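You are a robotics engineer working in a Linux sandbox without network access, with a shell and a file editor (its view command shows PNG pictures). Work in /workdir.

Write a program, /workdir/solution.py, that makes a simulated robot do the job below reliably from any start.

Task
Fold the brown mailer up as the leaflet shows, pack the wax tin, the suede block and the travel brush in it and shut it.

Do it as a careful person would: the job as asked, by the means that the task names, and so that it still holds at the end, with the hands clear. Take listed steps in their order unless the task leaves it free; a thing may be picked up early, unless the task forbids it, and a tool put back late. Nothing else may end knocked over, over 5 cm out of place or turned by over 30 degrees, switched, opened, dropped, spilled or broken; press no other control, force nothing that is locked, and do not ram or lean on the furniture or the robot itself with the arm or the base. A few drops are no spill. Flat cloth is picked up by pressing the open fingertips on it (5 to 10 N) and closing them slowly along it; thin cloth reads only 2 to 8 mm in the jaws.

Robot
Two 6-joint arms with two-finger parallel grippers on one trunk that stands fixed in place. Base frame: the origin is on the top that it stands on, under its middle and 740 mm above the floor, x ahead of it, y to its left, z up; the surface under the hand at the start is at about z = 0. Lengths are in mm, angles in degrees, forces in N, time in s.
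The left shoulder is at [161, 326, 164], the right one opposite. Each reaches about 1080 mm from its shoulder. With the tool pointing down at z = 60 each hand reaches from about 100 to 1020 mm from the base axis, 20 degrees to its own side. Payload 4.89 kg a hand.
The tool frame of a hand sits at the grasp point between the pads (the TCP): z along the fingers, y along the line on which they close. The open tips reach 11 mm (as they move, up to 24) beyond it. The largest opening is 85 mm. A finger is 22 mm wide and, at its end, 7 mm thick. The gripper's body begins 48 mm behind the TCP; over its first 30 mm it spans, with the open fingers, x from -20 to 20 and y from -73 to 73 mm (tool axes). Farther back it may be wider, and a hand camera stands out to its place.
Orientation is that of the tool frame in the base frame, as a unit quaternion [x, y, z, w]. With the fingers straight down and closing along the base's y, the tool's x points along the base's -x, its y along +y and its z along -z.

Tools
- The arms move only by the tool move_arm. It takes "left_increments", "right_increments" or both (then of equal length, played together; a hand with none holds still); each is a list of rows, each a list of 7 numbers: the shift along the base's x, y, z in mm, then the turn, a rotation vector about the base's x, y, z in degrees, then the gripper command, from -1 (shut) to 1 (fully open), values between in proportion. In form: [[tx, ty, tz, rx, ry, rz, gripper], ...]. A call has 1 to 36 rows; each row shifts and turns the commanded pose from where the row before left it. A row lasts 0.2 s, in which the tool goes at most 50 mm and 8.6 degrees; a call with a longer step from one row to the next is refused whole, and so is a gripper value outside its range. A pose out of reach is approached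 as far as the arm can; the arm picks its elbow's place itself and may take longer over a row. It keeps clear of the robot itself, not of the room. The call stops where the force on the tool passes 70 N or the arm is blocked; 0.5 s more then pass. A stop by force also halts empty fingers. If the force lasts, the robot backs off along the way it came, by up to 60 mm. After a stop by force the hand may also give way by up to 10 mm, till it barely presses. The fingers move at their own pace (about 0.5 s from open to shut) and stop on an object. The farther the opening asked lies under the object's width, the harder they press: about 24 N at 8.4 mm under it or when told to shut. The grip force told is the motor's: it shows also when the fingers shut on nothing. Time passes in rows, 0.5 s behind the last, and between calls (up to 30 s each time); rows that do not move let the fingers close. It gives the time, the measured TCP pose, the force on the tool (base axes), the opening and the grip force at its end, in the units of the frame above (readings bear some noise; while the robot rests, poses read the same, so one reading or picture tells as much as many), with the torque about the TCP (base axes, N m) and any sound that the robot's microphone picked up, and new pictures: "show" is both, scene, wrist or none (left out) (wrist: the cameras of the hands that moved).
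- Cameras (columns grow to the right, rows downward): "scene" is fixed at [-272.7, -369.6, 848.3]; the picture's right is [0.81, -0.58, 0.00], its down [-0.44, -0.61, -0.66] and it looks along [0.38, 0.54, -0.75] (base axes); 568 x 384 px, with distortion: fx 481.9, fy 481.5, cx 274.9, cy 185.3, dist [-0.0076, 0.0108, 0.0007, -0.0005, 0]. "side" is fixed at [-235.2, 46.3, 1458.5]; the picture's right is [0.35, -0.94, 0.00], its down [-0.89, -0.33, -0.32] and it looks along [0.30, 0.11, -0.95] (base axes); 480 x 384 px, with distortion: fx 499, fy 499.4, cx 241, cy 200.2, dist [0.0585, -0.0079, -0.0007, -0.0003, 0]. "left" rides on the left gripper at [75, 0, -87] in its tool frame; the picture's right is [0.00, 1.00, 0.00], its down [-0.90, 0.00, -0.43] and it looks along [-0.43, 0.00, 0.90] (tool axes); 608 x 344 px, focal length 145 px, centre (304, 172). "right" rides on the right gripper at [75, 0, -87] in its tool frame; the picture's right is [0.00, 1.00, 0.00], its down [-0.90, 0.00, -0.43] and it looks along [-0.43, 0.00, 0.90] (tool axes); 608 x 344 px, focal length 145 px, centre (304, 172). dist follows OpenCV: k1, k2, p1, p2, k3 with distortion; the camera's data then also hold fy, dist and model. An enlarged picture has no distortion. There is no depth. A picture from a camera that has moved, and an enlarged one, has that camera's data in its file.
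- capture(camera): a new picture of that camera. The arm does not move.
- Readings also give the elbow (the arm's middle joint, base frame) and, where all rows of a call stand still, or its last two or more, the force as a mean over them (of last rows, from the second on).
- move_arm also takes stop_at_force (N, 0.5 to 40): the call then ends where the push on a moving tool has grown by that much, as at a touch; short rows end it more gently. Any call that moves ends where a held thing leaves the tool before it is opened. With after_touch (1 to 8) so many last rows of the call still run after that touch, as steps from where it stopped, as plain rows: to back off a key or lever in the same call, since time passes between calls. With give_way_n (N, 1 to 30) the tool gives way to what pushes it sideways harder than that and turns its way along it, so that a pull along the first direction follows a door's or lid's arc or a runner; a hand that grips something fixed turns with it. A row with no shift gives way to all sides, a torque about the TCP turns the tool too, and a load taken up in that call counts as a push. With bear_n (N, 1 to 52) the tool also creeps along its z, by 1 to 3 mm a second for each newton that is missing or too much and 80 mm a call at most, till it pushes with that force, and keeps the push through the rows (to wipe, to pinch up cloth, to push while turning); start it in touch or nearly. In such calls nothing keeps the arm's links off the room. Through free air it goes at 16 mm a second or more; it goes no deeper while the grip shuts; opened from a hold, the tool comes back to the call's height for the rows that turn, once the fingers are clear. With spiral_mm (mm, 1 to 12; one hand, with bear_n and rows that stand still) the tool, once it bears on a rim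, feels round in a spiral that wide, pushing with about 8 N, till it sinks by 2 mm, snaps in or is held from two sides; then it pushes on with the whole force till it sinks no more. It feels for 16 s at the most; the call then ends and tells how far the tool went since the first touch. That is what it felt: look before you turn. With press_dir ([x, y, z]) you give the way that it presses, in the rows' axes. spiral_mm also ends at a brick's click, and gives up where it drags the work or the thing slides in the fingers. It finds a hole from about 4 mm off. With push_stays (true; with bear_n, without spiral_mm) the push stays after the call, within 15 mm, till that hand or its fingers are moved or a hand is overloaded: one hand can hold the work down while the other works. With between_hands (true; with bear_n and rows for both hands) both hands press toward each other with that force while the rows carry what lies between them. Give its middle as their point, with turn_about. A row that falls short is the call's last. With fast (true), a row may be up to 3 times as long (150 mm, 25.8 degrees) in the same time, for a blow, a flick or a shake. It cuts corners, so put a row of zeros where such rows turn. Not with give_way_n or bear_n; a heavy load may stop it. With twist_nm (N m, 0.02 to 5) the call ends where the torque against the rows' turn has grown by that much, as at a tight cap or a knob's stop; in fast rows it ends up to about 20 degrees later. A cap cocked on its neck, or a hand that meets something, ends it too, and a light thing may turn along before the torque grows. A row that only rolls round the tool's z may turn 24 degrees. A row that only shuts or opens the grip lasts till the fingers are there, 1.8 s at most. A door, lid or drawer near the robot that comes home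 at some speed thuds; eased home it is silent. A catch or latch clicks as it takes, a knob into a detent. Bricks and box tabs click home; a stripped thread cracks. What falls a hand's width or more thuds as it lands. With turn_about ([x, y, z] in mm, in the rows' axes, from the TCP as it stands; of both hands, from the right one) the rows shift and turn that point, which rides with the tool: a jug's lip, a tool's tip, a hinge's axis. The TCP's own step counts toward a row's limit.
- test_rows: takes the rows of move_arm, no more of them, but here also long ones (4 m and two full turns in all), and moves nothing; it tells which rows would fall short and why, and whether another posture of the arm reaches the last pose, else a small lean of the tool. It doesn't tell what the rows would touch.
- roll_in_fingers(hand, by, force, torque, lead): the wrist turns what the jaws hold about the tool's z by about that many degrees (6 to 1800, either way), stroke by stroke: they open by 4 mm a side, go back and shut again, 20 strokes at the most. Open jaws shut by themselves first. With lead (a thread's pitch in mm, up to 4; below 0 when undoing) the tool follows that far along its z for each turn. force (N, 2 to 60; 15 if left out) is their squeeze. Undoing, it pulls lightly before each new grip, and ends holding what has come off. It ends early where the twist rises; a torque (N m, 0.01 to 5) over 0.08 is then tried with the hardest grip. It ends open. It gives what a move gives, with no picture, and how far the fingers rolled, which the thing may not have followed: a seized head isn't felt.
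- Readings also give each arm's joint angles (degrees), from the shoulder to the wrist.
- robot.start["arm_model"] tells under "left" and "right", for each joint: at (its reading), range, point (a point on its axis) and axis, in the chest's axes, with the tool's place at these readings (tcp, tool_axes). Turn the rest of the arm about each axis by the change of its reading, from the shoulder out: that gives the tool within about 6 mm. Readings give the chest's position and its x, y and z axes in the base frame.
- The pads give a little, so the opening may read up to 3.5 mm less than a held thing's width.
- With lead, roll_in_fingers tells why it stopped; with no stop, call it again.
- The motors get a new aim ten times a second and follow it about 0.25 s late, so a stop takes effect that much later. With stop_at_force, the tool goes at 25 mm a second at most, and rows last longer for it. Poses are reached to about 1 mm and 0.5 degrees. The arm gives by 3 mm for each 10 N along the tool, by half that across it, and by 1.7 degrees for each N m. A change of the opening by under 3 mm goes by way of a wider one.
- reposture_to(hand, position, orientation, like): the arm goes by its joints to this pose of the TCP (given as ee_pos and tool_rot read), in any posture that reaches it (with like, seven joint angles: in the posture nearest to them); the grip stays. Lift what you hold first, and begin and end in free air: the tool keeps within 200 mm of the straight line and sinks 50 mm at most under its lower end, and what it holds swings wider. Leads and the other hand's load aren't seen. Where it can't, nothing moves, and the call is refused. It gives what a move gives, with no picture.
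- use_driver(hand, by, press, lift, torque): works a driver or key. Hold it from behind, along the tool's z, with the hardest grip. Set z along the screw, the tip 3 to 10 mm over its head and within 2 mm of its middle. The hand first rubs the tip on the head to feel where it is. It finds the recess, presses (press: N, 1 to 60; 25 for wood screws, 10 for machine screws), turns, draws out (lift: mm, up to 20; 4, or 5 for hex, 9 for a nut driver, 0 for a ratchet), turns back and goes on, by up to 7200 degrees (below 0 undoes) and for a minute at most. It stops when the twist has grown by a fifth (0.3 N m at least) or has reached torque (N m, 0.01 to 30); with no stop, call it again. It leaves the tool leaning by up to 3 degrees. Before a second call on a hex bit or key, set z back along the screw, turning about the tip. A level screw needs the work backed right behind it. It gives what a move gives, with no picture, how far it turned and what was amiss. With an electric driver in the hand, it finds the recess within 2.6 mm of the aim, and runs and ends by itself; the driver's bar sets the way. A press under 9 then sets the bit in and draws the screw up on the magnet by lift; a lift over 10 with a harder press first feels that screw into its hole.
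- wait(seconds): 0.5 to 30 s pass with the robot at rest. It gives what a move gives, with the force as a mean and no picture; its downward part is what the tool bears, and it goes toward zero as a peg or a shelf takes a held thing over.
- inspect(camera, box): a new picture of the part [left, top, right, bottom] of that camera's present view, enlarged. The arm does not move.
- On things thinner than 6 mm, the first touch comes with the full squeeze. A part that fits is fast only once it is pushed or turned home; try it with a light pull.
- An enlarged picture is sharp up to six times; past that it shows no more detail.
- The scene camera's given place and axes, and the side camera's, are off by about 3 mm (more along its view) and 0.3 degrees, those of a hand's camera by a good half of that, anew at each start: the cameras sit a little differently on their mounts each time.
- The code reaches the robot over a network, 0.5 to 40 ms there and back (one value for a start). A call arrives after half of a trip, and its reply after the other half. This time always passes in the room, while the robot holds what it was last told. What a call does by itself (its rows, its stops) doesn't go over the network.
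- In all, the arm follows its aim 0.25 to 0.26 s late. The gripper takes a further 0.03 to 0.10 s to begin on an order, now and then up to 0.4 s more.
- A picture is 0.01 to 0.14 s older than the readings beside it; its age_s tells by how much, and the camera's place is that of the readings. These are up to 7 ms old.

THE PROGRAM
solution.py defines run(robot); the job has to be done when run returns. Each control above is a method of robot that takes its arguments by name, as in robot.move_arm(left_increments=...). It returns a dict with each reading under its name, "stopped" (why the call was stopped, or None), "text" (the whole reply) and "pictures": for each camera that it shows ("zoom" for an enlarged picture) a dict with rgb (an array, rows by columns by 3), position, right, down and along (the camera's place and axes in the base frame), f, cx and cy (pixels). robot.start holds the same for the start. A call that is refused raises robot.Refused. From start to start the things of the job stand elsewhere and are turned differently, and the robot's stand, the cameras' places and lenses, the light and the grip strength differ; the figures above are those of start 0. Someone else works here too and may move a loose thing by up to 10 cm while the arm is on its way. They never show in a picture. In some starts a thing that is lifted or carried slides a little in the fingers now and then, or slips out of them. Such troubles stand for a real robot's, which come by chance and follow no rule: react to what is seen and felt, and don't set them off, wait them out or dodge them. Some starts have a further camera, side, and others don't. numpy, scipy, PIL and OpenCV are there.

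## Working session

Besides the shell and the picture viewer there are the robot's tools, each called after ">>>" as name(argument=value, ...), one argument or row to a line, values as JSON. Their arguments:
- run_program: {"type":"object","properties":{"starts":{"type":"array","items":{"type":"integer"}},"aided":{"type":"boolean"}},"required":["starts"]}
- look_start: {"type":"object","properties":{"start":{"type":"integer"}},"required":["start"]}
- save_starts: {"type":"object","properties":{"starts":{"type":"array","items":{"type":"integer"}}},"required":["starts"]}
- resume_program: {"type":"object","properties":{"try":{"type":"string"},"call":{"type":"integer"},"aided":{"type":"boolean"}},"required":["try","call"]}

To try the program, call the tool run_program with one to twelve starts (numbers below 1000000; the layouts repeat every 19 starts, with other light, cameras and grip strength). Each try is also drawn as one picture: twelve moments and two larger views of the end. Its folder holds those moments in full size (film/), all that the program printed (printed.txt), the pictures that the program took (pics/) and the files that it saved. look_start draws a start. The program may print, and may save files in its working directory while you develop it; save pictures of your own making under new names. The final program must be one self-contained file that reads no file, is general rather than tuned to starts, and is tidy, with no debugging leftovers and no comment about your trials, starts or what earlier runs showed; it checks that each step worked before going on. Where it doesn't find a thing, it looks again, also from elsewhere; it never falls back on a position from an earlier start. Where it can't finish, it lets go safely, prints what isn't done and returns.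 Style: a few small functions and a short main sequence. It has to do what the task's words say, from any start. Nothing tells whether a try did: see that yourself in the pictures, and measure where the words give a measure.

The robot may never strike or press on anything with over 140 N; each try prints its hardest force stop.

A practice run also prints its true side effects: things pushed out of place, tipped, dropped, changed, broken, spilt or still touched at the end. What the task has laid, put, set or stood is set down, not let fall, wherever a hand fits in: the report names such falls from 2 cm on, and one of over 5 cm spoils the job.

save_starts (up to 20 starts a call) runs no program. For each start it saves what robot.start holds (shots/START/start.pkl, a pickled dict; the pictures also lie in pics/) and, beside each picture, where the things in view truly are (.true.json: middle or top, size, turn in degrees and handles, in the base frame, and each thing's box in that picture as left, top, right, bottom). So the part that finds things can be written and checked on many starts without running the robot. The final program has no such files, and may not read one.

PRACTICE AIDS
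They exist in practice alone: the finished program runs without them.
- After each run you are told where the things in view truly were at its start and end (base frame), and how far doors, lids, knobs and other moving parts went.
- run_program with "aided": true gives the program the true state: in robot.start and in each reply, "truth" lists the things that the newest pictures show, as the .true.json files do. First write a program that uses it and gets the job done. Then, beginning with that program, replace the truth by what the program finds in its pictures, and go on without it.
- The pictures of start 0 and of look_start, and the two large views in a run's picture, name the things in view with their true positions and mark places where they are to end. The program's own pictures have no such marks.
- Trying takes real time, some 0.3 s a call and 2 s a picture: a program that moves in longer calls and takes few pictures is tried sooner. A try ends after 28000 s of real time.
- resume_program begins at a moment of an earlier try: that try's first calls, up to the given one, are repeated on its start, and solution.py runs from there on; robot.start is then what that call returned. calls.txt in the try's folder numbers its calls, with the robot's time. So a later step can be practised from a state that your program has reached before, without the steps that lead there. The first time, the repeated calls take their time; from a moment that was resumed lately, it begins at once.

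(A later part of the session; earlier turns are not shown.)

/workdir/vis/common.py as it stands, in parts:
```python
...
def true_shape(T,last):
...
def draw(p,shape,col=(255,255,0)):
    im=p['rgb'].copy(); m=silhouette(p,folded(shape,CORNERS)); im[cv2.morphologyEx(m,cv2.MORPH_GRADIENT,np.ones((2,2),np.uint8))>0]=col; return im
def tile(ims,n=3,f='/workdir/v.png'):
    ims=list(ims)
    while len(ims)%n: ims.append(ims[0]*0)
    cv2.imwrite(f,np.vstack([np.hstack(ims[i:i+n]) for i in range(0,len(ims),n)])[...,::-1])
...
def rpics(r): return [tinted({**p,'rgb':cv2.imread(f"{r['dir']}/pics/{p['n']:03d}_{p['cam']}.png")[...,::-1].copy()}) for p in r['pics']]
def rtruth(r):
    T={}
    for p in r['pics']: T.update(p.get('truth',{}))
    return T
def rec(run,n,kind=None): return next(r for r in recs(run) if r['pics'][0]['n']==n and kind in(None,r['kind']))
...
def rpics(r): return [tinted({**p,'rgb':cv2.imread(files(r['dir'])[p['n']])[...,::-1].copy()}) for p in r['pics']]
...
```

```bash
cd /workdir; cat src/d_pack.py src/e_close.py src/f_main.py exp/dbg.py lg.sh b.sh; ls; ls runs tries 2>/dev/null | tail -20
```

```text
Grasp = namedtuple("Grasp", "hand way width lean")


def grasp_way(pose, width, lean):
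    """The hand as it holds a thing that lies on the table, its jaws closing along the pose's yaw."""
    return Way(vec(*pose[:2], 1.5 + FINGER * abs(unit(lean)[1])), spin(z=pose[2]) * down(-90, 0, lean), width - 10)


def grasps(item, pose, lean, crosswise):
    hand, round_one = (1 if pose[1] < 0 else -1), item.size[0] == item.size[1]
    return [Grasp(hand, grasp_way(pose + (0, 0, twist), item.size[across], lean), item.size[across], lean)
            for across in crosswise for twist in range(90 * across, 360, 30 if round_one else 180)]


def opened(way, opening):
    """The same pose of the hand with its jaws opened, which draws the fingertips back."""
    return along(way, tip_reach(opening) - tip_reach(way.opening), opening=opening)


def grasp_room(grasp, obstacles):
    jaws, fingers = grasp.way.turn.apply([[0, grasp.width / 2 + 16, 0], [0, 0, 40]])
    tips = balls(*((grasp.way.tip + side * jaws, grasp.way.tip + side * jaws - fingers, 8) for side in (-1, 1)))
    return min(room(grasp.hand, grasp.way, obstacles), gap(tips, obstacles) + 15)


def holds(arms, grasp):
    return abs(arms.read(grasp.hand, "opening") - grasp.width + 1.5) < 5


def pick(arms, eyes, name, grasp):
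    """Looks at an item from just above, and lifts it if it lies about where it was seen. Tells whether it is in the jaws."""
    hand, expected, wide = grasp.hand, eyes.items[name], min(85, grasp.width + 26)
    stand_by(arms, -hand)
    arms.go(hand, *route(arms, hand, arms.from_base(above(opened(grasp.way, 85), 50)), 190))
    if not eyes.relocate(name, eyes.picture(hand), expected):
        return False
    shift, turn = eyes.items[name][:2] - expected[:2], wrap(eyes.items[name][2] - expected[2], 180)
    if np.linalg.norm(shift) > 18 or abs(turn) > 18:
        return False
    way = arms.from_base(grasp.way._replace(tip=grasp.way.tip + (*shift, 0), turn=spin(z=turn) * grasp.way.turn))
    arms.go(hand, above(opened(way, wide), 28))
    arms.trust_reading(hand)
    arms.go(hand, opened(way, wide)._replace(pace=10), *pause(0.4), Way(None, opening=way.opening), *pause(0.6), above(way, 50, pace=20))
    return holds(arms, grasp)


def look_down(eyes, hand):
    """Measures the mailer afresh, and gives that hand's picture."""
    pictures = [eyes.picture(h) for h in (hand, -hand)]
    eyes.follow(pictures=pictures)
    return pictures[0]


def set_down(arms, eyes, name, grasp, goal):
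    """Carries the held item low over a place, sees how it sits in the jaws, lowers it until it touches and lets go."""
    hand, ground, free = grasp.hand, goal.tip[2] - grasp.way.tip[2], grasp.width + 7
    arms.go(hand, *route(arms, hand, above(goal, 80), 80, eyes.obstacles(name)))
    if not holds(arms, grasp):
        eyes.search(name)
        return
    tip = arms.to_base(arms.felt(hand)).tip
    held = eyes.close_look(name, look_down(eyes, hand), tip, 25, ground + 80)
    if held is not None and np.linalg.norm((held - tip)[:2]) > 6:
        goal = goal._replace(tip=goal.tip - arms.axes.inv().apply([*(held - tip)[:2], 0]))
    arms.trust_reading(hand)
    arms.go(hand, above(goal, 78))
    arms.go(hand, above(goal, -7, pace=4.5), stop_at_force=4)
    if arms.at(hand).tip[2] > goal.tip[2] + 30:
        arms.go(hand, above(goal, 80))
        raise Failed(f"something is in the way of the {name}")
    arms.go(hand, Way(None, opening=free), *pause(0.4), above(opened(goal, free), 75, pace=25))
    eyes.relocate(name, look_down(eyes, hand), arms.to_base(goal).tip)


def handle(arms, eyes, name, plan):
    """Moves an item for as long as plan(eyes, name) gives a grasp and a place for it."""
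    for _ in range(10):
        move = plan(eyes, name)
        if move is None:
            return
        try:
            if pick(arms, eyes, name, move[0]):
                set_down(arms, eyes, name, move[0], arms.from_base(move[1]))
        except Failed:
            let_go(arms)
    raise Failed(f"the {name} could not be moved")


def best_grasp(item, pose, lean, crosswise, obstacles):
    """The room at the roomiest grasp with that lean, and that grasp."""
    return max(((min(grasp_room(g, obstacles), 45), g) for g in grasps(item, pose, lean, crosswise)), key=lambda pair: pair[0])


def free_spots(eyes, name, hand, taken):
    """Places for an item on that hand's side and outside the taken part of the table, the handiest first."""
    table = eyes.table
    free = (table.clearance(taken) > ITEMS[name].size[0] / 2 + 8) & (table.clearance(~table.bare) > 42) & eyes.apart(name, table, 100)
    spots = [xy for xy in table.xy[::4, ::4][free[::4, ::4]] if 100 < xy[0] < 480 and hand * xy[1] < 0]
    return sorted(spots, key=lambda xy: np.linalg.norm(xy - (300, -230 * hand)) + 2 * max(0, 305 - np.linalg.norm(xy - pan_axis(hand))))[:40]


def setting_aside(eyes, name, taken):
    """A grasp of an item and a free place for it; if possible one from which it can go straight into the box."""
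    def room_of(move):
        grasp, way = move
        space, yaw = grasp_room(grasp._replace(way=way), obstacles), bearing(way.turn.apply([0, 1, 0])) + 90 * (grasp.width != item.size[0])
        return space if space < 12 else min(space, max(12, best_grasp(item, vec(*way.tip[:2], yaw), item.lean, [item.across], obstacles)[0]))

    item, obstacles = ITEMS[name], eyes.obstacles(name)
    picks = [best_grasp(item, eyes.items[name], lean, {item.across, True}, obstacles) for lean in (0, -20, 20, -32, 32, -42, 42)]
    picks = [grasp for space, grasp in picks if space >= min(15, max(pair[0] for pair in picks))]
    moves = [(grasp, grasp_way((*xy, twist), grasp.width, grasp.lean))
             for xy in free_spots(eyes, name, picks[0].hand, taken) for grasp in picks[:3] for twist in range(0, 360, 45)]
    if not moves:
        raise Failed(f"there is no free place for the {name}")
    return roomiest(moves, room_of, 20)


def footprint(table, shapes, margin):
    """The part of the table that the mailer covers in these shapes, with room for the hands round it."""
    hulls = [cv2.convexHull(np.float32(np.vstack(folded(shape, CORNERS))[:, :2]))[:, 0] for shape in shapes]
    return table.clearance(table.marked(hulls)) <= margin


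def clear_away(arms, eyes, taken):
    """Sets aside the items that lie on a part of the table."""
    def plan(eyes, name):
        if (taken & (eyes.table.distance(eyes.items[name]) < ITEMS[name].size[0] / 2 - 5)).any():
            return setting_aside(eyes, name, taken)

    for name in ITEMS:
        handle(arms, eyes, name, plan)


def in_box(eyes, name):
    return (np.abs(spin(z=-eyes.pose()[2]).apply(eyes.items[name] - eyes.pose())[:2]) < (86, 52)).all()


def packing(eyes, name):
    """The next move toward the box: straight in, or first to a place where the hand can take the item upright."""
    item, (x, y, yaw) = ITEMS[name], eyes.pose()
    if in_box(eyes, name):
        return None
    space, grasp = best_grasp(item, eyes.items[name], item.lean, [item.across], eyes.obstacles(name))
    if space < 10:
        return setting_aside(eyes, name, footprint(eyes.table, [eyes.shape], 30))
    return grasp, above(grasp_way((*placed(np.array([item.place]), x, y, yaw)[0], yaw), grasp.width, item.lean), CARD)


def pack(arms, eyes):
    rise(arms, 130, *HANDS)
    for name in ITEMS:
        handle(arms, eyes, name, packing)
    for hand in sorted(HANDS, key=lambda h: arms.at(h).tip[2]):
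        arms.go(hand, *route(arms, hand, Way(vec(140 * hand, -20, 160), down(-90), 0), 200))
    eyes.follow()


def grip_side(arms, hand):
    """Takes the double side wall between the jaws, which also squares the box to the hand."""
    turn = down(-90, 0, -15)
    arms.go(hand, Way(vec(hand * 130, -30, 130), down(-90), 36), Way(vec(hand * RIM_X, -30, 100), turn))
    arms.trust_reading(hand)
    arms.go(hand, Way(vec(hand * RIM_X, -14, 40), turn, pace=20), Way(None, opening=0), *pause(0.4))


def fold_wing(arms, eyes, hand):
    """Pushes a lid wing forward from behind, sweeps it over, and pinches it flat on the lid."""
    def way(x, y, z, opening, swivel, pace=14, lean=36, tilt=14):
        turn = spin(x=-tilt) * spin(z=hand * swivel) * down(outward(hand), hand * lean)
        return Way(vec(hand * x, y, z) + turn.apply([0, -hand * opening / 2, 0]), turn, opening, pace)

    arms.go(hand, way(165, 30, 150, 0, 0, 45, 20, 0))
    grip_side(arms, -hand)
    arms.go(hand, way(165, 50, 135, 0, 0, 45, 20, 0), way(165, 128, 100, 0, 0, 45, 25, 0), way(118, 126, 96, 0, 0, 30, 36, 5), *pause(0.4))
    arms.go(hand, way(118, 90, 104, 10, 0), way(114, 44, 112, 50, 20), *pause(0.4), way(90, 36, 114, 70, 35), *pause(0.4),
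            way(56, 42, 112, 60, 35), *pause(0.4))
    arms.go(hand, way(54, 54, 110, 30, 15, 6, 42), way(56, 60, 108, 2, 0, 4, 42), *pause(1))
    arms.go(hand, way(56, 42, 112, 60, 20, 8), way(95, 36, 125, 70, 20), way(150, 30, 160, 50, 0, 40, 20, 0))
    arms.go(-hand, Way(None, opening=30), along(arms.at(-hand), -60, opening=30))


def lid_point(rise, tuck, distance):
    """Side view of a point past the tuck's crease, with the lid open by rise."""
    return vec(HINGE_Y + 4, WALL + 1) + LID * unit(180 - rise) + distance * unit(180 - rise + tuck)


def swing_lid(arms, eyes):
    """The left hand pushes the lid over the box; the right one holds the side wall until the wing comes."""
    def way(rise, pace=16):
        return Way(vec(0, *lid_point(rise, 46, 22) + 9 * unit(120 - rise)), down(-90), 0, pace)

    grip_side(arms, 1)
    arms.go(-1, Way(vec(-60, 60, 235), down(-90), 0), Way(vec(0, 150, 215)), way(146, 30), *pause(0.4), *(way(rise) for rise in (130, 115, 100, 88)))
    arms.go(1, Way(None, opening=30), Way(vec(RIM_X, -40, 85)), Way(vec(170, -20, 110)))
    arms.go(-1, *(way(rise) for rise in (75, 60, 45, 30, 14)), *pause(1.4), way(30), way(50), way(65), Way(vec(-60, -60, 215)))


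def back_up(arms):
    """Stands the right fingers behind the top of the back wall."""
    turn = down(0, 16, 38)
    arms.go(1, Way(vec(arms.at(1).tip[0], 100, 110), turn, 0), Way(vec(0, 100, 75)), Way(vec(0, 75, 48)))
    arms.trust_reading(1)
    arms.go(1, Way(vec(-4, HINGE_Y + 9, 48), turn, pace=5))


def finger_edge(y, z, lean, pace=10, higher=39):
    """The waypoint that brings the back of the shut fingers to y and z, so far above their tips: by default at their step."""
    turn = down(-90, 0, lean)
    return Way(vec(0, y, z) + turn.apply([FINGER, 0, higher]), turn, 0, pace)


def crease_tuck(arms, eyes):
    """Catches the tuck flap's edge in the step above the fingertips, and bends it well past square."""
    if arms.at(1).tip[2] > 60:
        back_up(arms)
        eyes.follow()
    arms.go(-1, finger_edge(-100, 225, 5, 45), finger_edge(-100, 168, 5, 30), *pause(0.4), finger_edge(-56, 168, 5), finger_edge(-53, 150, 5),
            *pause(0.4), finger_edge(-46, 118, 5), finger_edge(-31, 106, 0), *pause(3.4))
    arms.go(-1, finger_edge(-60, 112, 0), finger_edge(-95, 125, 0, 16), finger_edge(-95, 215, 0, 45))


def tuck_in(arms):
    """Drags the tuck flap back by its face and down behind the front wall, through the thumb notch."""
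    face = lambda rise, tuck, lean, pace=10: finger_edge(*lid_point(rise, tuck, 33), lean, pace, 0)
    arms.go(-1, finger_edge(-95, 215, 0, 45), face(80, 58, -8, 30))
    arms.trust_reading(-1)
    arms.go(-1, face(60, 64, -8), face(50, 72, -8), face(46, 84, -8), *pause(0.4), face(46, 100, -8), face(44, 114, -2), *pause(0.4),
            face(34, 114, 4), face(25, 108, 8), finger_edge(-33, 103, 12, 6), finger_edge(-35, 102, 18, 3))


def shut_lid(arms, eyes):
    """The left hand leads the tuck flap in; the right one takes the lid over from it and presses it home."""
    top = lambda y, z, pace: Way(vec(25, y, z), down(0, 16, 38), 0, pace)
    if arms.at(1).tip[2] > 60:
        back_up(arms)
    tuck_in(arms)
    arms.go(1, Way(arms.at(1).tip + [0, 5, 0], pace=2), top(64, 85, 15), top(12, 104, 20), top(10, 90, 6), top(10, 84, 3))
    arms.go(-1, finger_edge(-50, 106, 18, 6), finger_edge(-85, 125, 0, 20))
    arms.go(1, top(4, 76, 4), top(-10, 68, 4), *pause(8), top(-10, 76, 2), top(20, 110, 30))


def square_up(arms, eyes):
    """Nudges the front wall upright against the shut lid."""
    front = lambda y, z, pace: Way(vec(-12, y, z), down(-90), 0, pace)
    back_up(arms)
    arms.go(-1, front(-85, 85, 45), front(-85, 44, 25), front(-60, 44, 5), *pause(4), front(-80, 44, 10), front(-80, 150, 45))
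    arms.go(1, Way(vec(0, 80, 60), pace=10), Way(vec(60, 100, 150)))


def work_spot(table):
    """Where both arms reach all round the blank, as far as the table's edge and what stands on it allow."""
    spots = [vec(min(240, table.edge - 42) - 6 * k, -16 - 3 * k, -90) for k in range(8)]
    return roomiest(spots, lambda spot: table.clearance(table.tall)[table.marked(folded({**flat(*spot), "tuck": 58}, CORNERS)) > 0].min(), 5)


def between(*poses):
    """Poses on the way through these."""
    return [a + part * vec(*(b - a)[:2], wrap(b[2] - a[2])) for a, b in zip(poses, poses[1:]) for part in np.linspace(0, 1, 7)]


def drags(eyes):
    """The flaps by which the blank is dragged to the work spot, each with the poses on the way; a raised front wall goes round the mast."""
    here, work = eyes.pose(), work_spot(eyes.table)
    if -170 < here[2] < -10:
        return [(TUCK_FLAP, between(here, vec(work[0], 70, here[2]) if eyes.shape["front"] > 10 else here, work))]
    turned = vec(min(eyes.table.edge - 143, 180), 100, -150)
    return [(FRONT_FLAP, between(here, vec(205, -55, 135), turned)), (TUCK_FLAP, between(turned, vec(work[0], 70, -150), work))]


def drag(arms, eyes, poses):
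    """Drags the blank through these poses by the pinched flap."""
    grip = arms.at(1)
    for pose in poses:
        arms.go(1, arms.from_base(Way(vec(*placed(grip.tip[None], *pose)[0], grip.tip[2]), spin(z=pose[2]) * grip.turn, pace=20)))
        eyes.shape.update(zip(("x", "y", "yaw"), pose))
        check_pinch(arms)
    eyes.follow()


def turn_blank(arms, eyes, poses):
    """Drags the blank round by its front wall, and lets that spring back between the open jaws."""
    grab_flap(arms, eyes, FRONT_FLAP)
    arms.go(1, pinch(FRONT_FLAP, 90, pace=6))
    eyes.shape["front"] = 90
    drag(arms, eyes, poses)
    arms.go(1, Way(None, opening=85), *pause(0.4), along(arms.at(1), -60, opening=85))
    eyes.follow({"front": 48})


def fetch_blank(arms, eyes):
    """Clears the way and drags the blank to the work spot, where the right hand keeps hold of the tuck flap."""
    for _ in range(6):
        ways = drags(eyes)
        clear_away(arms, eyes, footprint(eyes.table, [flat(*pose) for _, poses in ways for pose in poses], 35))
        flap, poses = ways[0]
        try:
            if flap is FRONT_FLAP:
                turn_blank(arms, eyes, poses[1:])
                continue
            grab_raised_tuck(arms, eyes) if eyes.shape["back"] > 6 else grab_flap(arms, eyes, flap)
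            drag(arms, eyes, poses[1:])
            if np.abs(wrap(eyes.pose() - poses[-1])).max() < 8:
                return
        except Failed:
            pass
        let_go(arms)
        eyes.follow({flap.crease: eyes.shape[flap.crease] / 2})
    raise Failed("the blank could not be brought to the work spot")


def fold(arms, eyes, step, *where, to, within, also=(), tries=3):
    """Repeats a step until the creases are seen at the angles that it is to give them; others also move with it."""
    for _ in range(tries):
        try:
            step(arms, eyes, *where)
        except Failed:
            let_go(arms)
        seen = eyes.follow({**to, **dict(also)})
        wrong = [f"the {k} crease stands at {seen[k]:.0f} instead of {to[k]} degrees" for k in to if abs(seen[k] - to[k]) > within]
        if not wrong:
            return
    raise Failed(", ".join(wrong))


def both(part, angle):
    return {f"{side} {part}": angle for side in HANDS.values()}


def fold_tray(arms, eyes):
    fold(arms, eyes, fold_back_wall, to={"back": 81, "lid": -38}, within=14, also={"tuck": 40, **both("back ear", -12)}, tries=4)
    fold(arms, eyes, fold_front_wall, to={"front": 88}, within=14, also=both("front ear", -15))
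    for hand in (1, -1):
        fold(arms, eyes, fold_ears, hand, to={f"{HANDS[hand]} {wall} ear": 90 for wall in ("front", "back")}, within=20)
    fold(arms, eyes, right_walls, to={"back": 82, "front": 89}, within=8, also={"lid": -36})
    for hand in (1, -1):
        fold(arms, eyes, fold_side, hand, to=side_angles(hand), within=14)


def close_box(arms, eyes):
    for hand in (1, -1):
        fold(arms, eyes, fold_wing, hand, to={f"{HANDS[hand]} wing": 92}, within=25, also={"lid": -9, "back": 85, "tuck": 38})
    fold(arms, eyes, swing_lid, to={"lid": 37}, within=14, also={"tuck": 45, "back": 88})
    fold(arms, eyes, crease_tuck, to={"tuck": 59}, within=9)
    fold(arms, eyes, shut_lid, to={"lid": 90}, within=8, also={"tuck": 90, "back": 90}, tries=4)
    fold(arms, eyes, square_up, to={"lid": 90}, within=8, tries=1)


def run(robot):
    arms = Arms(robot)
    eyes = Eyes(arms)
    try:
        eyes.survey()
        fold_tray(arms, eyes)
        pack(arms, eyes)
        close_box(arms, eyes)
        print("The mailer is folded, packed and shut.")
    except (Failed, robot.Refused) as trouble:
        print("Not finished:", trouble)
        let_go(arms)


# ---- practice logging only ----
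import pickle, sys, time as _time, traceback
np.set_printoptions(precision=1, suppress=True, linewidth=200)
NM={'front wall':'front','back wall':'back','lid':'lid','tuck flap':'tuck'}
for _s in('left','right'): NM.update({f'{_s} front ear':f'{_s} front ear',f'{_s} back ear':f'{_s} back ear',f'{_s} lid wing':f'{_s} wing',f'{_s} outer wall':f'{_s} wall',f'{_s} wall top':f'{_s} rim',f'{_s} inner wall':f'{_s} inner'})
def short(k): return k if ' ' not in k else k[0].upper()+''.join(w[0] for w in k.split()[1:])+('g' if 'wing' in k else '')
class D: T={}; n=0; t=0.; rec=[]; calls=0; fresh={}; arms=None; eyes=None
def log(*a):
    with open('log.txt','a') as f: print(f'{D.t:.0f}',*a,file=f)
def keep(**k):
    with open('rec.pk','ab') as f: pickle.dump(k,f)
def things(r):
    t=r.get('truth') or []
    if isinstance(t,dict): t=t.get('things',t)
    return {x['name']:x for x in t}
def caller(skip=('move','go','<dictcomp>','<listcomp>','<genexpr>','<lambda>','move_arm','rise','picture','capture')):
    f=sys._getframe(2); out=[]
    while f and len(out)<2:
        if f.f_code.co_name not in skip and not f.f_code.co_name.startswith('_'): out.append(f'{f.f_code.co_name}:{f.f_lineno}' if not out else f.f_code.co_name)
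        f=f.f_back
    return '<'.join(out)
def true_shape(T,last):
    s=dict(last); P={NM[n[13:]]:t for n,t in T.items() if 'now' in t and n[13:] in NM}
    for n,t in P.items(): s[n]=t['now']
    ys=[];cs=[]
    for n,t in P.items():
        if n in('front','back','lid','tuck') or n.endswith(('wall','rim','inner')): ys.append((bearing(t['axis'])-bearing(PANELS[n][2])-s['yaw']+180)%360-180+s['yaw'])
    if ys: s['yaw']=np.mean(ys)
    for n,t in P.items():
        if PANELS[n][0]=='floor': cs.append(np.array(t['pivot'][:2])-spin(z=s['yaw']).apply([*PANELS[n][1],0])[:2])
    if 'brown mailer' in T: cs.append(T['brown mailer']['centre'][:2])
    if cs: s['x'],s['y']=np.mean(cs,0)
    return s,P,bool(cs)
class Proxy:
    def __init__(s,r): s.r=r; s.start=r.start; s.Refused=r.Refused
    def capture(s,camera):
        r=s.r.capture(camera=camera); D.n+=1; D.calls+=1; D.t=r.get('time',D.t); p=r['pictures'][camera]; p['n']=D.n=D.calls; p['cam']=camera; p['truth']=things(r); return r
    def move_arm(s,**kw):
        r=s.r.move_arm(**kw); D.t=r['time']; D.calls+=1; A=D.arms; o=f'  c{D.calls} {caller()}'
        for h,nm in HANDS.items():
            F=A.axes.inv().apply(r[nm+'_ft_force']); op=r[nm+'_opening']; mv=nm+'_increments' in kw
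            if mv:
                tip=A.local((np.array(r[nm+'_ee_pos']),Rotation.from_quat(r[nm+'_tool_rot'])),np.clip(op,0,85)).tip; e=tip-A.at(h).tip
                o+=f' {nm[0].upper()}{tip.round().astype(int)}'+(f' e{e}' if np.linalg.norm(e)>3 else '')
            if np.linalg.norm(F)>2.5: o+=f' {nm[0]}F{F.round().astype(int)}'
            if mv and 1<op<84: o+=f' o{op:.1f}'
        if r['stopped']: o+=' STOP '+str(r['stopped'])[:170]
        for line in r['text'].split('\n'):
            if not line.startswith(('left_','right_','chest','time','left joints','right joints','stopped','stops so far','head pan','hardest press')) and line.strip(): o+=' ~'+line[:170]
        log(re.sub(r'\[ +','[',re.sub(r'(?<=\S)  +',' ',o))); return r
def _patch():
    ai,ei,fo,cl,se,fi,fa,si=Arms.__init__,Eyes.__init__,Eyes.follow,Eyes.close_look,Eyes.search,fitted,Failed.__init__,spot_item
    pic=Eyes.picture
    def _ai(s,r): D.arms=s; ai(s,r)
    def _ei(s,a): D.eyes=s; ei(s,a); log('mount',s.mount)
    def _pic(s,h): p=pic(s,h); D.rec=(D.rec+[p])[-8:]; return p
    def slim(ps): return [{k:v for k,v in p.items() if k in('n','cam','truth','position','right','down','along','f','cx','cy')} for p in ps]
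    def merged(ps):
        T={}
        for p in ps: T.update(p.get('truth',{}))
        return T
    def _fi(g,d,ps): r=fi(g,d,ps); D.fit.append(f'{(np.abs(r[1])<2.5).sum()}/{len(r[1])}'); return r
    def _fo(s,angles=(),pictures=None):
        before=dict(s.shape); D.fit=[]; t=_time.process_time(); r=fo(s,angles,pictures); t=_time.process_time()-t; ps=pictures or D.rec[-2:]; T=merged(ps); ts,P,has=true_shape(T,r)
        o=f"SEE {caller()} p{ps[0]['n']} [{r['x']:.0f} {r['y']:.0f} {r['yaw']:.0f}] {'>'.join(D.fit)} {t:.1f}s"
        if has: o+=f" err{vec(*spin(z=-r['yaw']).apply([r['x']-ts['x'],r['y']-ts['y'],0])[:2],r['yaw']-ts['yaw'])}"
        for k in CREASES:
            if k in dict(angles) or (k in P and max(abs(r[k]-ts[k]),abs(s.shape[k]-ts[k]))>8): o+=f" {short(k)}={r[k]:.0f}"+(f"({ts[k]:.0f})" if k in P else '')
        log(o); keep(kind='follow',who=caller(),before=before,angles=dict(angles),pics=slim(ps),seen=dict(r),t=D.t); return r
    def _si(*a,**k): r=si(*a,**k); D.sc.append(r[0]); return r
    def off(name,pose,T):
        if name not in T or pose is None: return ''
        t=T[name]; c=t.get('centre') or t.get('top'); return f" err{vec(*(pose[:2]-c[:2]),0 if name=='wax tin' else wrap(pose[2]-t['yaw'],180))} z{c[2]:.0f}"+(f" tilt{t['tilt']}" if t.get('tilt',0)>3 else '')
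    def _cl(s,name,p,near,reach,base=0.):
        D.sc=[]; r=cl(s,name,p,near,reach,base); log(f"LOOK {caller()} p{p['n']} {name} {r} sc{np.round(D.sc,2).tolist()}{off(name,r,p['truth'])}")
        keep(kind='close',name=name,pics=slim([p]),near=near,reach=reach,base=base,got=r,items=dict(s.items),t=D.t); return r
    def _se(s,name,pictures=None):
        D.sc=[]
        try: se(s,name,pictures)
        finally: log(f"SEARCH {caller()} p{D.n} {name} {s.items.get(name)} sc{np.round(D.sc,2).tolist()}{off(name,s.items.get(name),merged(pictures or D.rec[-4:]))}")
    def _fa(s,*a): fa(s,*a); log('FAILED',caller(),*a)
    D.sc=[]; D.fit=[]
    Arms.__init__,Eyes.__init__,Eyes.follow,Eyes.close_look,Eyes.search,Eyes.picture,Failed.__init__=_ai,_ei,_fo,_cl,_se,_pic,_fa
    globals().update(fitted=_fi,spot_item=_si)
_patch()
_run=run
def run(robot):
    try: _run(Proxy(robot))
    except Exception: log('CRASH',traceback.format_exc()); print('CRASH',traceback.format_exc()[-300:])
    log('END cpu',round(_time.process_time()))
#!/bin/bash
# lg.sh RUN [grep pattern] [width]
cat /workdir/runs/$1*/log.txt | sed -E 's/ ~hardest press.*//; s/:[0-9]+</</; s/ [0-9.]+s / /; s/ \(the readings.*//; s/; the commanded pose.*//; s/: the force on the tool changed by as much as was asked/ touch/; s/STOP stopped in/STOP/' | grep -E "${2:-^[0-9]+ [A-Z]|STOP|~}" | cut -c1-${3:-170}
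#!/bin/bash
cd /workdir; cat src/[a-y]_*.py exp/dbg.py "$@" > solution.py; python3 -m py_compile solution.py
__pycache__
b.sh
ed.py
exp
geo.py
lg.sh
loc
pics
rect.py
runs
s2.pk
shots
solution.py
src
src_old
start0
v
v.png
vis
031_start27
031_start30
031_start31
031_start32
031_start33
031_start35
032_start25
032_start26
032_start36
032_start37
033_start14
033_start3
033_start7
033_start8
034_start14
034_start17
034_start3
034_start36
034_start7
034_start8
```

```bash
cd /workdir; ./lg.sh 034_start36 '^[0-9]+ (SEE|FAILED|SEARCH|CRASH|END)|STOP' 190 | tail -42
```

```text
60 SEE grab_flap<fetch_blank p24 [169 -52 262] 178/180 err[ 1.5 -0.8  0.4]
64 SEE lift_flap<grab_flap p30 [169 -53 262] 134/140 err[ 2.5 -1.4  0.6] tuck=2(0)
72 SEE lift_flap<grab_flap p37 [170 -52 262] 126/127 err[ 1.1 -0.1  0.2] tuck=26(25)
96 SEE drag<fetch_blank p56 [237 -13 -90] 331/388 err[-1.1 -1.1 -0.3]
100 SEE fold_back_wall<fold p59 [238 -12 -90] 331/341 err[-0.8 -0.6 -0.4]
123 SEE fold<fold_tray p70 [239 -12 -90] 269/281 err[-1.3 -0.7 -0. ] back=75(73) lid=-39(-37) tuck=13(38) Lbe=-12(-11) Rbe=-11(-11)
132 SEE lift_flap<fold_front_wall p77 [239 -13 -90] 194/194 err[ 0.1 -0.   0.1] front=1(1)
140 SEE lift_flap<fold_front_wall p84 [243 -15 -88] 191/191 err[0.2 0.2 0.2] front=23(24)
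155 SEE fold<fold_tray p89 [240 -13 -88] 339/347 err[-0.6 -0.9 -0.3] front=90(89) tuck=13(38) Lfe=-16(-16) Rfe=-16(-16)
171 SEE fold_ears<fold p98 [243 -13 -87] 179/183 err[-0.3  0.4  0. ] front=74(74)
186 SEE fold_ears<fold p103 [243 -13 -87] 183/192 err[-0.5  0.5  0. ] back=68(67)
193 SEE fold<fold_tray p109 [242 -12 -87] 161/170 err[-1.  -0.6 -0.3] Rfe=90(95) Rbe=90(89)
205 SEE fold_ears<fold p113 [242 -11 -87] 273/273 err[-1.6 -1.5  0.1] front=79(78)
220 SEE fold_ears<fold p118 [242 -12 -87] 203/206 err[-1.  -1.  -0.5] back=61(59)
226 SEE fold<fold_tray p124 [243 -12 -87] 191/210 err[-1.2 -0.7 -0.6] Lfe=90(92) Lbe=90(86)
245 SEE fold<fold_tray p129 [244 -12 -88] 202/204 err[-0.5  0.  -0.5] front=91(90) back=75(74) lid=-34(-34)
252 SEE lift_flap<lift_side p137 [242 -12 -87] 65/66 err[-0.3 -0.9  0.2] Ri=3(0)
260 SEE lift_flap<lift_side p144 [242 -12 -87] 55/56 err[-0.6 -1.2  0.1] Ri=25(24)
284 SEE fold_side<fold p160 [244 -11 -87] 210/216 err[ 0.  -0.3 -0. ] Rw=50(50) Rr=85(38) Ri=94(70)
284 SEE fold<fold_tray p162 [243 -11 -87] 211/221 err[-0.3 -0.4 -0.1] Rw=50(50) Rr=86 Ri=95(70)
301 SEE fold_side<fold p174 [244 -11 -86] 232/234 err[-0.6 -0.7 -0.1] Rw=89(90) Rr=85(76) Ri=94(103)
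311 SEE fold<fold_tray p185 [244 -9 -86] 305/315 err[-1.2 -0.4  0. ] Rw=89(90) Rr=85(84) Ri=94(96)
319 SEE lift_flap<lift_side p193 [242 -9 -87] 64/64 err[-0.3 -2.2 -0.7] Li=1(0)
328 SEE lift_flap<lift_side p200 [242 -9 -86] 62/63 err[-1.1 -3.  -1.1] Li=24(21)
349 SEE fold<fold_tray p213 [246 -8 -86] 236/246 err[-1.7 -1.4  0.3] Lw=88(90) Lr=85(84) Li=94(95)
365 SEE look_down<set_down p222 [246 -8 -87] 306/387 err[-1.7 -0.3 -0. ]
371   c225 set_down<handle R[19 -14 6] e[0.3 -0.2 9.6] o52.3 STOP row 19 (right hand) touch
373 SEE look_down<set_down p227 [246 -8 -87] 305/394 err[-1.7 -0.2 -0.1]
398   c235 set_down<handle L[-86 -142 129] e[-83.2 -121.2 -1.3] o48.1 STOP row 18 (left hand): the held thing left the tool
409 SEARCH set_down<handle p242 suede block [105. 120.   0.] sc[0.79] err[-3. -3.  1.] z8 tilt180
426 SEE look_down<set_down p249 [245 -10 -86] 356/402 err[-0.1 -1.3  0.1]
432   c252 set_down<handle L[15 28 9] e[-0.6 -1.1 10.6] o58.1 STOP row 19 (left hand) touch
434 SEE look_down<set_down p254 [246 -13 -86] 358/401 err[-0.1 -1.1  0.4]
452 SEE look_down<set_down p262 [246 -11 -86] 287/394 err[-2.  -0.5  0.2]
458   c265 set_down<handle R[-32 1 4] e[1. -0. 8.1] o28.2 STOP row 19 (right hand) touch
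460 SEE look_down<set_down p267 [244 1 -86] 302/390 err[-1.8 -0.6  0.1]
465 SEE pack<run p271 [244 -1 -87] 428/466 err[-0.3 -0.9 -0.1]
485 SEE fold<close_box p281 [243 -2 -87] 364/417 err[ 0.1 -0.9  0.3] back=70(69) lid=-42 tuck=0 Rwg=-1(-1)
504 SEE fold<close_box p291 [243 -3 -87] 372/413 err[ 0.1 -1.3  0.4] back=70(69) lid=-43 tuck=38 Rwg=-1(-1)
523 SEE fold<close_box p301 [243 -2 -86] 367/403 err[-0.  -1.4  0.4] back=70(69) lid=-43 tuck=38 Rwg=-1(-1)
523 FAILED fold<close_box the right wing crease stands at -1 instead of 92 degrees
526 END cpu 38
```

```bash
cd /workdir; ./lg.sh 034_start7 '^[0-9]+ (SEE|FAILED|SEARCH|CRASH|END)|STOP' 170 | tail -32; cat vis/common.py vis/t5.py
```

```text
10 SEARCH survey<run p6 suede block [ 80. 270.   0.] sc[0.4] err[-3. -9.  0.] z8
10 SEARCH survey<run p6 travel brush [   5. -165.   10.] sc[0.59] err[1. 2. 1.] z11
34 SEE look_down<set_down p13 [145 48 261] 264/308 err[ 0.8 -0.6  0.1]
40   c16 set_down<handle R[294 246 5] e[0.4 -0.4 7.1] o51.8 STOP row 19 (right hand) touch
42 SEE look_down<set_down p18 [145 48 261] 273/314 err[ 0.8 -0.6  0.1]
61   c25 pick<handle L[-217 -100 60] e[-7.4 -1.6 -6.5] o48.1 STOP row 1 (left hand): the held thing left the tool
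81 SEE look_down<set_down p34 [143 47 261] 271/335 err[ 2.2 -1.6  0.2]
86   c37 set_down<handle L[-482 143 9] e[-1.6 1.6 8.4] o58.3 STOP row 19 (left hand) touch
89 SEE look_down<set_down p39 [143 47 261] 271/338 err[ 2.2 -1.6  0.2]
116 SEE look_down<set_down p48 [145 48 261] 250/293 err[1.3 0.5 0.3]
121   c51 set_down<handle R[228 335 7] e[-1.3 -0.5 8.8] o27.7 STOP row 19 (right hand) touch
123 SEE look_down<set_down p53 [146 48 261] 258/302 err[1.2 0.7 0.3]
142 SEE grab_flap<fetch_blank p59 [145 49 261] 163/173 err[-0.2 -0.3  0.1]
147 SEE lift_flap<grab_flap p65 [145 49 261] 122/128 err[-0.2 -0.4  0. ] tuck=0(0)
154 SEE lift_flap<grab_flap p72 [144 49 261] 125/126 err[-0.  -0.2  0.1] tuck=24(26)
179 SEE drag<fetch_blank p91 [241 -17 -90] 345/373 err[ 0.9 -0.7 -0.2]
183 SEE fold_back_wall<fold p94 [242 -16 -90] 320/339 err[ 0.1 -0.2  0.1]
206 SEE fold<fold_tray p104 [242 -16 -90] 262/277 err[-0.4 -0.5  0.1] back=73(72) lid=-39(-35) tuck=13(38) Lbe=-12(-9) Rbe=-10(-9)
215 SEE lift_flap<fold_front_wall p111 [241 -17 -90] 205/206 err[ 0.3 -1.   0.2] front=1(1)
223 SEE lift_flap<fold_front_wall p118 [245 -18 -88] 202/204 err[ 0.2 -0.7  0.1] front=24(25)
238 SEE fold<fold_tray p123 [241 -16 -87] 341/349 err[ 0.2 -1.2  0.2] front=89(88) tuck=13(38) Lfe=-12(-12) Rfe=-13(-12)
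254 SEE fold_ears<fold p131 [245 -16 -86] 184/185 err[ 0.5 -0.9  0.2] front=71(71)
268 SEE fold_ears<fold p136 [245 -16 -87] 183/185 err[ 0.4 -0.5  0.1] back=66(61)
275 SEE fold<fold_tray p142 [246 -15 -86] 160/176 err[0.5 0.6 0.1] Rfe=90(96) Rbe=90(88)
287 SEE fold_ears<fold p146 [246 -14 -87] 261/267 err[-0.4 -0.6  0. ] front=78(78)
302 SEE fold_ears<fold p151 [247 -13 -86] 193/194 err[-0.7  0.5  0.3] back=61(58)
308 SEE fold<fold_tray p157 [247 -15 -86] 189/196 err[-0.2  0.7  0.2] Lfe=90(91) Lbe=90(87)
327 SEE fold<fold_tray p162 [248 -16 -86] 181/183 err[0.6 0.2 0.4] front=89(89) back=74(73) lid=-12(-34)
345 SEE fold<fold_tray p167 [248 -16 -86] 196/199 err[0.5 0.1 0.1] front=89(89) back=72(74) lid=-26(-32)
364 SEE fold<fold_tray p172 [249 -16 -85] 188/198 err[ 0.1  0.1 -0. ] front=90(89) back=70(74) lid=-21(-32)
364 FAILED fold<fold_tray the back crease stands at 70 instead of 82 degrees
367 END cpu 30
import os; os.environ["OPENBLAS_NUM_THREADS"]="1"
import pickle,glob,sys,cv2,json,time,numpy as np
np.set_printoptions(precision=1,suppress=True,linewidth=200)
for f in sorted(glob.glob('/workdir/src/[a-x]_*.py')): exec(compile(open(f).read(),f,'exec'),globals())
LAY=json.load(open('/workdir/loc/layouts.json'))
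def kp(run,k): return pickle.load(open(glob.glob(f'/workdir/runs/{run}/k{k:02d}_*.pk')[0],'rb'))
def proj(p,X):
    d=(np.asarray(X,float)-p['position'])@np.array([p['right'],p['down'],p['along']]).T
    return d[...,:2]/d[...,2:]*p['f']+[p['cx'],p['cy']]
def say(*a,**k): pass
log=look=say
NM={'front wall':'front','back wall':'back','lid':'lid','tuck flap':'tuck'}
for s in('left','right'): NM.update({f'{s} front ear':f'{s} front ear',f'{s} back ear':f'{s} back ear',f'{s} lid wing':f'{s} wing',f'{s} outer wall':f'{s} wall',f'{s} wall top':f'{s} rim',f'{s} inner wall':f'{s} inner'})
def true_shape(T,last):
    s=dict(last); P={NM[n[13:]]:t for n,t in T.items() if 'now' in t}
    for n,t in P.items(): s[n]=t['now']
    ys=[];cs=[]
    for n,t in P.items():
        if n in('front','back','lid','tuck') or n.endswith(('wall','rim','inner')): ys.append((bearing(t['axis'])-bearing(PANELS[n][2])-s['yaw']+180)%360-180+s['yaw'])
    if ys: s['yaw']=np.mean(ys)
    for n,t in P.items():
        if PANELS[n][0]=='floor': cs.append(np.array(t['pivot'][:2])-spin(z=s['yaw']).apply([*PANELS[n][1],0])[:2])
    if 'brown mailer' in T: cs.append(T['brown mailer']['centre'][:2])
    if cs: s['x'],s['y']=np.mean(cs,0)
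    return s
def draw(p,shape,col=(255,255,0)):
    im=p['rgb'].copy(); m=silhouette(p,folded(shape,CORNERS)); im[cv2.morphologyEx(m,cv2.MORPH_GRADIENT,np.ones((2,2),np.uint8))>0]=col; return im
def tile(ims,n=3,f='/workdir/v.png'):
    ims=list(ims)
    while len(ims)%n: ims.append(ims[0]*0)
    cv2.imwrite(f,np.vstack([np.hstack(ims[i:i+n]) for i in range(0,len(ims),n)])[...,::-1])
def pics_of(d): return [tinted({**d['pics'][c],'hand':h}) for h,c in HANDS.items() if c in d['pics']]
CAMD={(h,i):(2 if i<3 else .2) for h in HANDS for i in range(6)}
def true_mount(run,ks=range(0,15)):
    s=flat(240,-10,-90); data=[]
    for i,f in enumerate(sorted(glob.glob(f'/workdir/runs/{run}/k*.pk'))):
        d=pickle.load(open(f,'rb')); s=true_shape(d['truth'],s)
        if i in ks and d['tag']!='item': data.append((s,pics_of(d)))
    m=dict.fromkeys(CAMD,0.)
    for near in(4,2,1.5,1):
        E=[];J=[]
        for s,ps in data:
            pts=np.vstack(folded(s,EDGES)); sh=[{**s,**m},*({**s,**m,k:m[k]+.1} for k in m)]
            for p in ps: e,j=edge_errors(p,sh,[pts]*13,10); E.append(e); J.append(j*10)
        e=np.concatenate(E); J=np.vstack(J); w=J.T/(1+(e/near)**2)**2/16; sp=vec(*CAMD.values())
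        st=np.linalg.solve(w@J+np.diag(sp**-2),w@e-vec(*m.values())/sp**2); m={k:m[k]+x for k,x in zip(m,st)}
    return m
def recs(run):
    out=[]; d=glob.glob(f'/workdir/runs/{run}')[0]
    with open(d+'/rec.pk','rb') as f:
        try:
            while 1: r=pickle.load(f); r['dir']=d; out.append(r)
        except EOFError: pass
    return out
def rpics(r): return [tinted({**p,'rgb':cv2.imread(f"{r['dir']}/pics/{p['n']:03d}_{p['cam']}.png")[...,::-1].copy()}) for p in r['pics']]
def rtruth(r):
    T={}
    for p in r['pics']: T.update(p.get('truth',{}))
    return T
def rec(run,n,kind=None): return next(r for r in recs(run) if r['pics'][0]['n']==n and kind in(None,r['kind']))
import functools
@functools.lru_cache(None)
def files(d):
    caps=[int(l.split()[0]) for l in open(d+'/calls.txt') if 'capture' in l]
    fs=sorted((f for f in glob.glob(d+'/pics/*.png') if '/000_' not in f),key=lambda f:int(os.path.basename(f).split('_')[0])); assert len(fs)==len(caps),(len(fs),len(caps))
    return dict(zip(caps,fs))
def rpics(r): return [tinted({**p,'rgb':cv2.imread(files(r['dir'])[p['n']])[...,::-1].copy()}) for p in r['pics']]
def box_on(im,p,size,pose,z,col):
    pts=np.c_[placed(oblong(*size[:2]),*pose),[z]*4]; cv2.polylines(im,[np.int32(8*proj(p,pts))],True,col,1,shift=3)
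def show_close(r):
    p=rpics(r)[0]; im=p['rgb'].copy(); t=p['truth'].get(r['name']); size=ITEMS[r['name']].size
    if t: box_on(im,p,size,(*t['centre'][:2],t['yaw']),t['centre'][2]+size[2]/2,(0,255,0))
    if r['got'] is not None: box_on(im,p,size,r['got'],r['base']+size[2],(255,0,255))
    return im
@functools.lru_cache(None)
def remount(d,cam):
    old=eval(open(d+'/log.txt').readline().split('mount ')[1].replace('array','np.array'))[-1 if cam=='left' else 1]
    j=json.load(open(f'{d}/pics/000_{cam}.json')); j=j.get('camera',j) if isinstance(j.get('camera'),dict) else j
    p={k:np.array(j[k]) for k in('position','right','down','along','f','cx','cy')}; p['rgb']=cv2.imread(f'{d}/pics/000_{cam}.png')[...,::-1].copy()
    M=camera_axes(p); T=Rotation.from_matrix(M.T@np.array([[0,1,0],[-.9026,0,-.4305],[-.4305,0,.9026]]))
    return mount_error(p,p['position']-T.apply([75,0,-87]),T)-old
def rpics(r): return [tinted({**p,'position':p['position']+(remount(r['dir'],p['cam'])@camera_axes(p) if '/033' in r['dir'] else 0),'rgb':cv2.imread(files(r['dir'])[p['n']])[...,::-1].copy()}) for p in r['pics']]
@functools.lru_cache(None)
def remount(d,cam):
    old=eval(open(d+'/log.txt').readline().split('mount ')[1].replace('array','np.array'))[-1 if cam=='left' else 1]
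    st=pickle.load(open(f"/workdir/shots/{d.split('start')[-1]}/start.pkl",'rb'))
    return mount_error(st['pictures'][cam],np.array(st[cam+'_ee_pos']),Rotation.from_quat(st[cam+'_tool_rot']))-old
from common import *
import common
from multiprocessing import Pool
exec(os.environ.get('X',''),vars(common))
class FA:
    def set_frame(s,*a): pass
def one(r):
    E=Eyes.__new__(Eyes); E.arms=FA(); E.shape=dict(r['tb']); t=time.time(); s=E.follow(r['angles'],rpics(r)); t=time.time()-t; ts=r['ts']
    e=vec(*spin(z=-s['yaw']).apply([s['x']-ts['x'],s['y']-ts['y'],0])[:2],wrap(s['yaw']-ts['yaw'])); bad=[f'{k}={s[k]:.0f}({ts[k]:.0f})' for k in r['angles'] if abs(s[k]-ts[k])>6 and k in r['known']]
    return e,t,f"{r['dir'].split('/')[-1][:3]}_{r['dir'].split('start')[-1]}:{r['pics'][0]['n']} {e} "+' '.join(bad) if bad or np.abs(e*[1,1,2]).max()>3.5 else ''
if __name__=='__main__':
    R=[]
    for run in sorted(glob.glob('/workdir/runs/'+sys.argv[1])):
        last=None
        for r in recs(run.split('/')[-1]):
            if r['kind']!='follow': continue
            T=rtruth(r); r['ts']=ts=true_shape(T,{**(last or r['seen']),**{k:r['seen'][k] for k in('x','y','yaw')},**r['angles']}); r['known']=[NM[n[13:]] for n,t in T.items() if 'now' in t]
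            r['tb']={**{k:(r['before'][k] if abs(r['before'][k]-ts[k])<9 else ts[k]) if k not in r['angles'] else (last or r['before'])[k] for k in CREASES},**{k:r['before'][k] for k in('x','y','yaw')}}; last=ts; R.append(r)
    out=Pool(2).map(one,R); e=np.array([o[0] for o in out]); print(len(e),'mean',e.mean(0),'sd',e.std(0),'t',np.mean([o[1] for o in out]).round(2)); print(*(o[2] for o in out if o[2]),sep='\n')
```

```bash
cd /workdir/vis; cat > v3.py <<'E'
from common import *
ims=[]
for a in sys.argv[1:]:
    run,n=a.split(':'); r=rec(run.replace('_','_start'),int(n),'follow'); ts=true_shape(rtruth(r),r['seen'])
    for p in rpics(r):
        im=draw(p,ts,(0,255,0)); im=draw({**p,'rgb':im},r['seen'],(255,0,255)); ims.append(im)
tile(ims,2)
E
python3 v3.py 034_7:104 034_8:151 034_36:281
```

```text
(no output)
```

View /workdir/v.png

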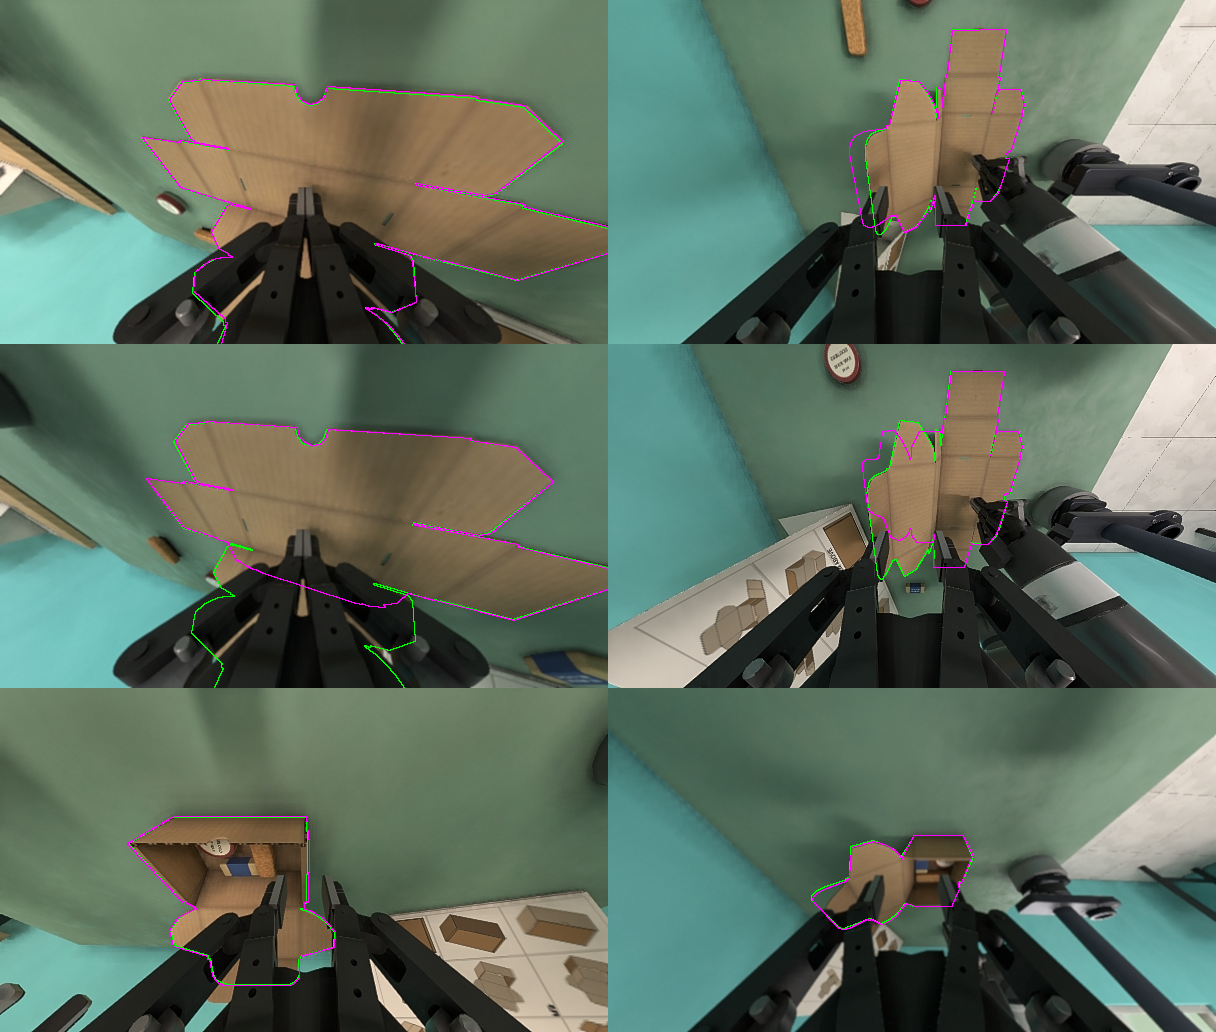

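```bash
cd /workdir; cat ed.py; nproc; cd vis; time python3 t5.py '03[34]*' > /tmp/a.txt; head -1 /tmp/a.txt; wc -l /tmp/a.txt; grep -v 034_8 /tmp/a.txt | cut -c1-110 | head -60
```

```text
def edit(f,*pairs):
    s=open('/workdir/src/'+f).read()
    for a,b in pairs:
        if isinstance(a,tuple):
            i=s.index(a[0]); j=s.index(a[1],i) if a[1] else len(s); s=s[:i]+b+s[j:]
        else:
            assert s.count(a)==1,(f,a,s.count(a)); s=s.replace(a,b)
    open('/workdir/src/'+f,'w').write(s)
2
274 mean [-0.8  0.2  0. ] sd [5.5 8.8 2. ] t 0.64
40 /tmp/a.txt
274 mean [-0.8  0.2  0. ] sd [5.5 8.8 2. ] t 0.64
033_14:60 [-0.7 -1.7 -0. ] tuck=-7(0)
033_14:89 [ 1.7 -0.2 -0.4] tuck=44(38)
033_3:98 [ 0.3 -3.8  1. ] front=85(76)
033_3:177 [-0.8 -3.8 -1.4] 
033_3:199 [-1.1 -4.3  0.3] 
033_7:86 [ 0.4 -0.4 -0.1] back=38(27) lid=-6(0) tuck=51(62) left back ear=-10(0) right back ear=-12(0)
033_8:103 [-0.5  0.1  0. ] front=85(91) left front ear=-19(-26)
033_8:111 [ 0.9  0.3 -0.1] right front ear=-6(29)
033_8:115 [ 1.1  0.4 -0. ] right front ear=-0(29)
033_8:119 [ 1.2  0.5 -0.1] right front ear=-0(29)
034_14:72 [-0.7 -1.5 -0. ] tuck=-6(0)
034_14:112 [ 2.2 -0.1 -0.3] lid=-39(-33) tuck=13(36) right back ear=-14(-7)
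034_17:69 [ 0.6 -0.5 -0.2] tuck=13(37)
034_17:96 [-0.  -4.8  2. ] 
034_3:98 [ 0.2 -1.   0.1] tuck=13(38)
034_36:70 [-1.3 -0.7 -0. ] tuck=13(38)
034_36:160 [ 0.  -0.3 -0. ] right rim=85(38) right inner=94(70)
034_36:162 [-0.2 -0.4 -0.1] right inner=90(70)
034_36:174 [-0.6 -0.7 -0.1] right rim=85(76) right inner=94(103)
034_36:291 [ 0.  -1.3  0.4] right wing=92(-1) back=28(69)
034_36:301 [-0.1 -1.4  0.4] right wing=92(-1) back=30(69)
034_7:104 [-0.4 -0.5  0.1] tuck=13(38)
real	1m30.986s
user	2m45.942s
sys	0m3.721s
```

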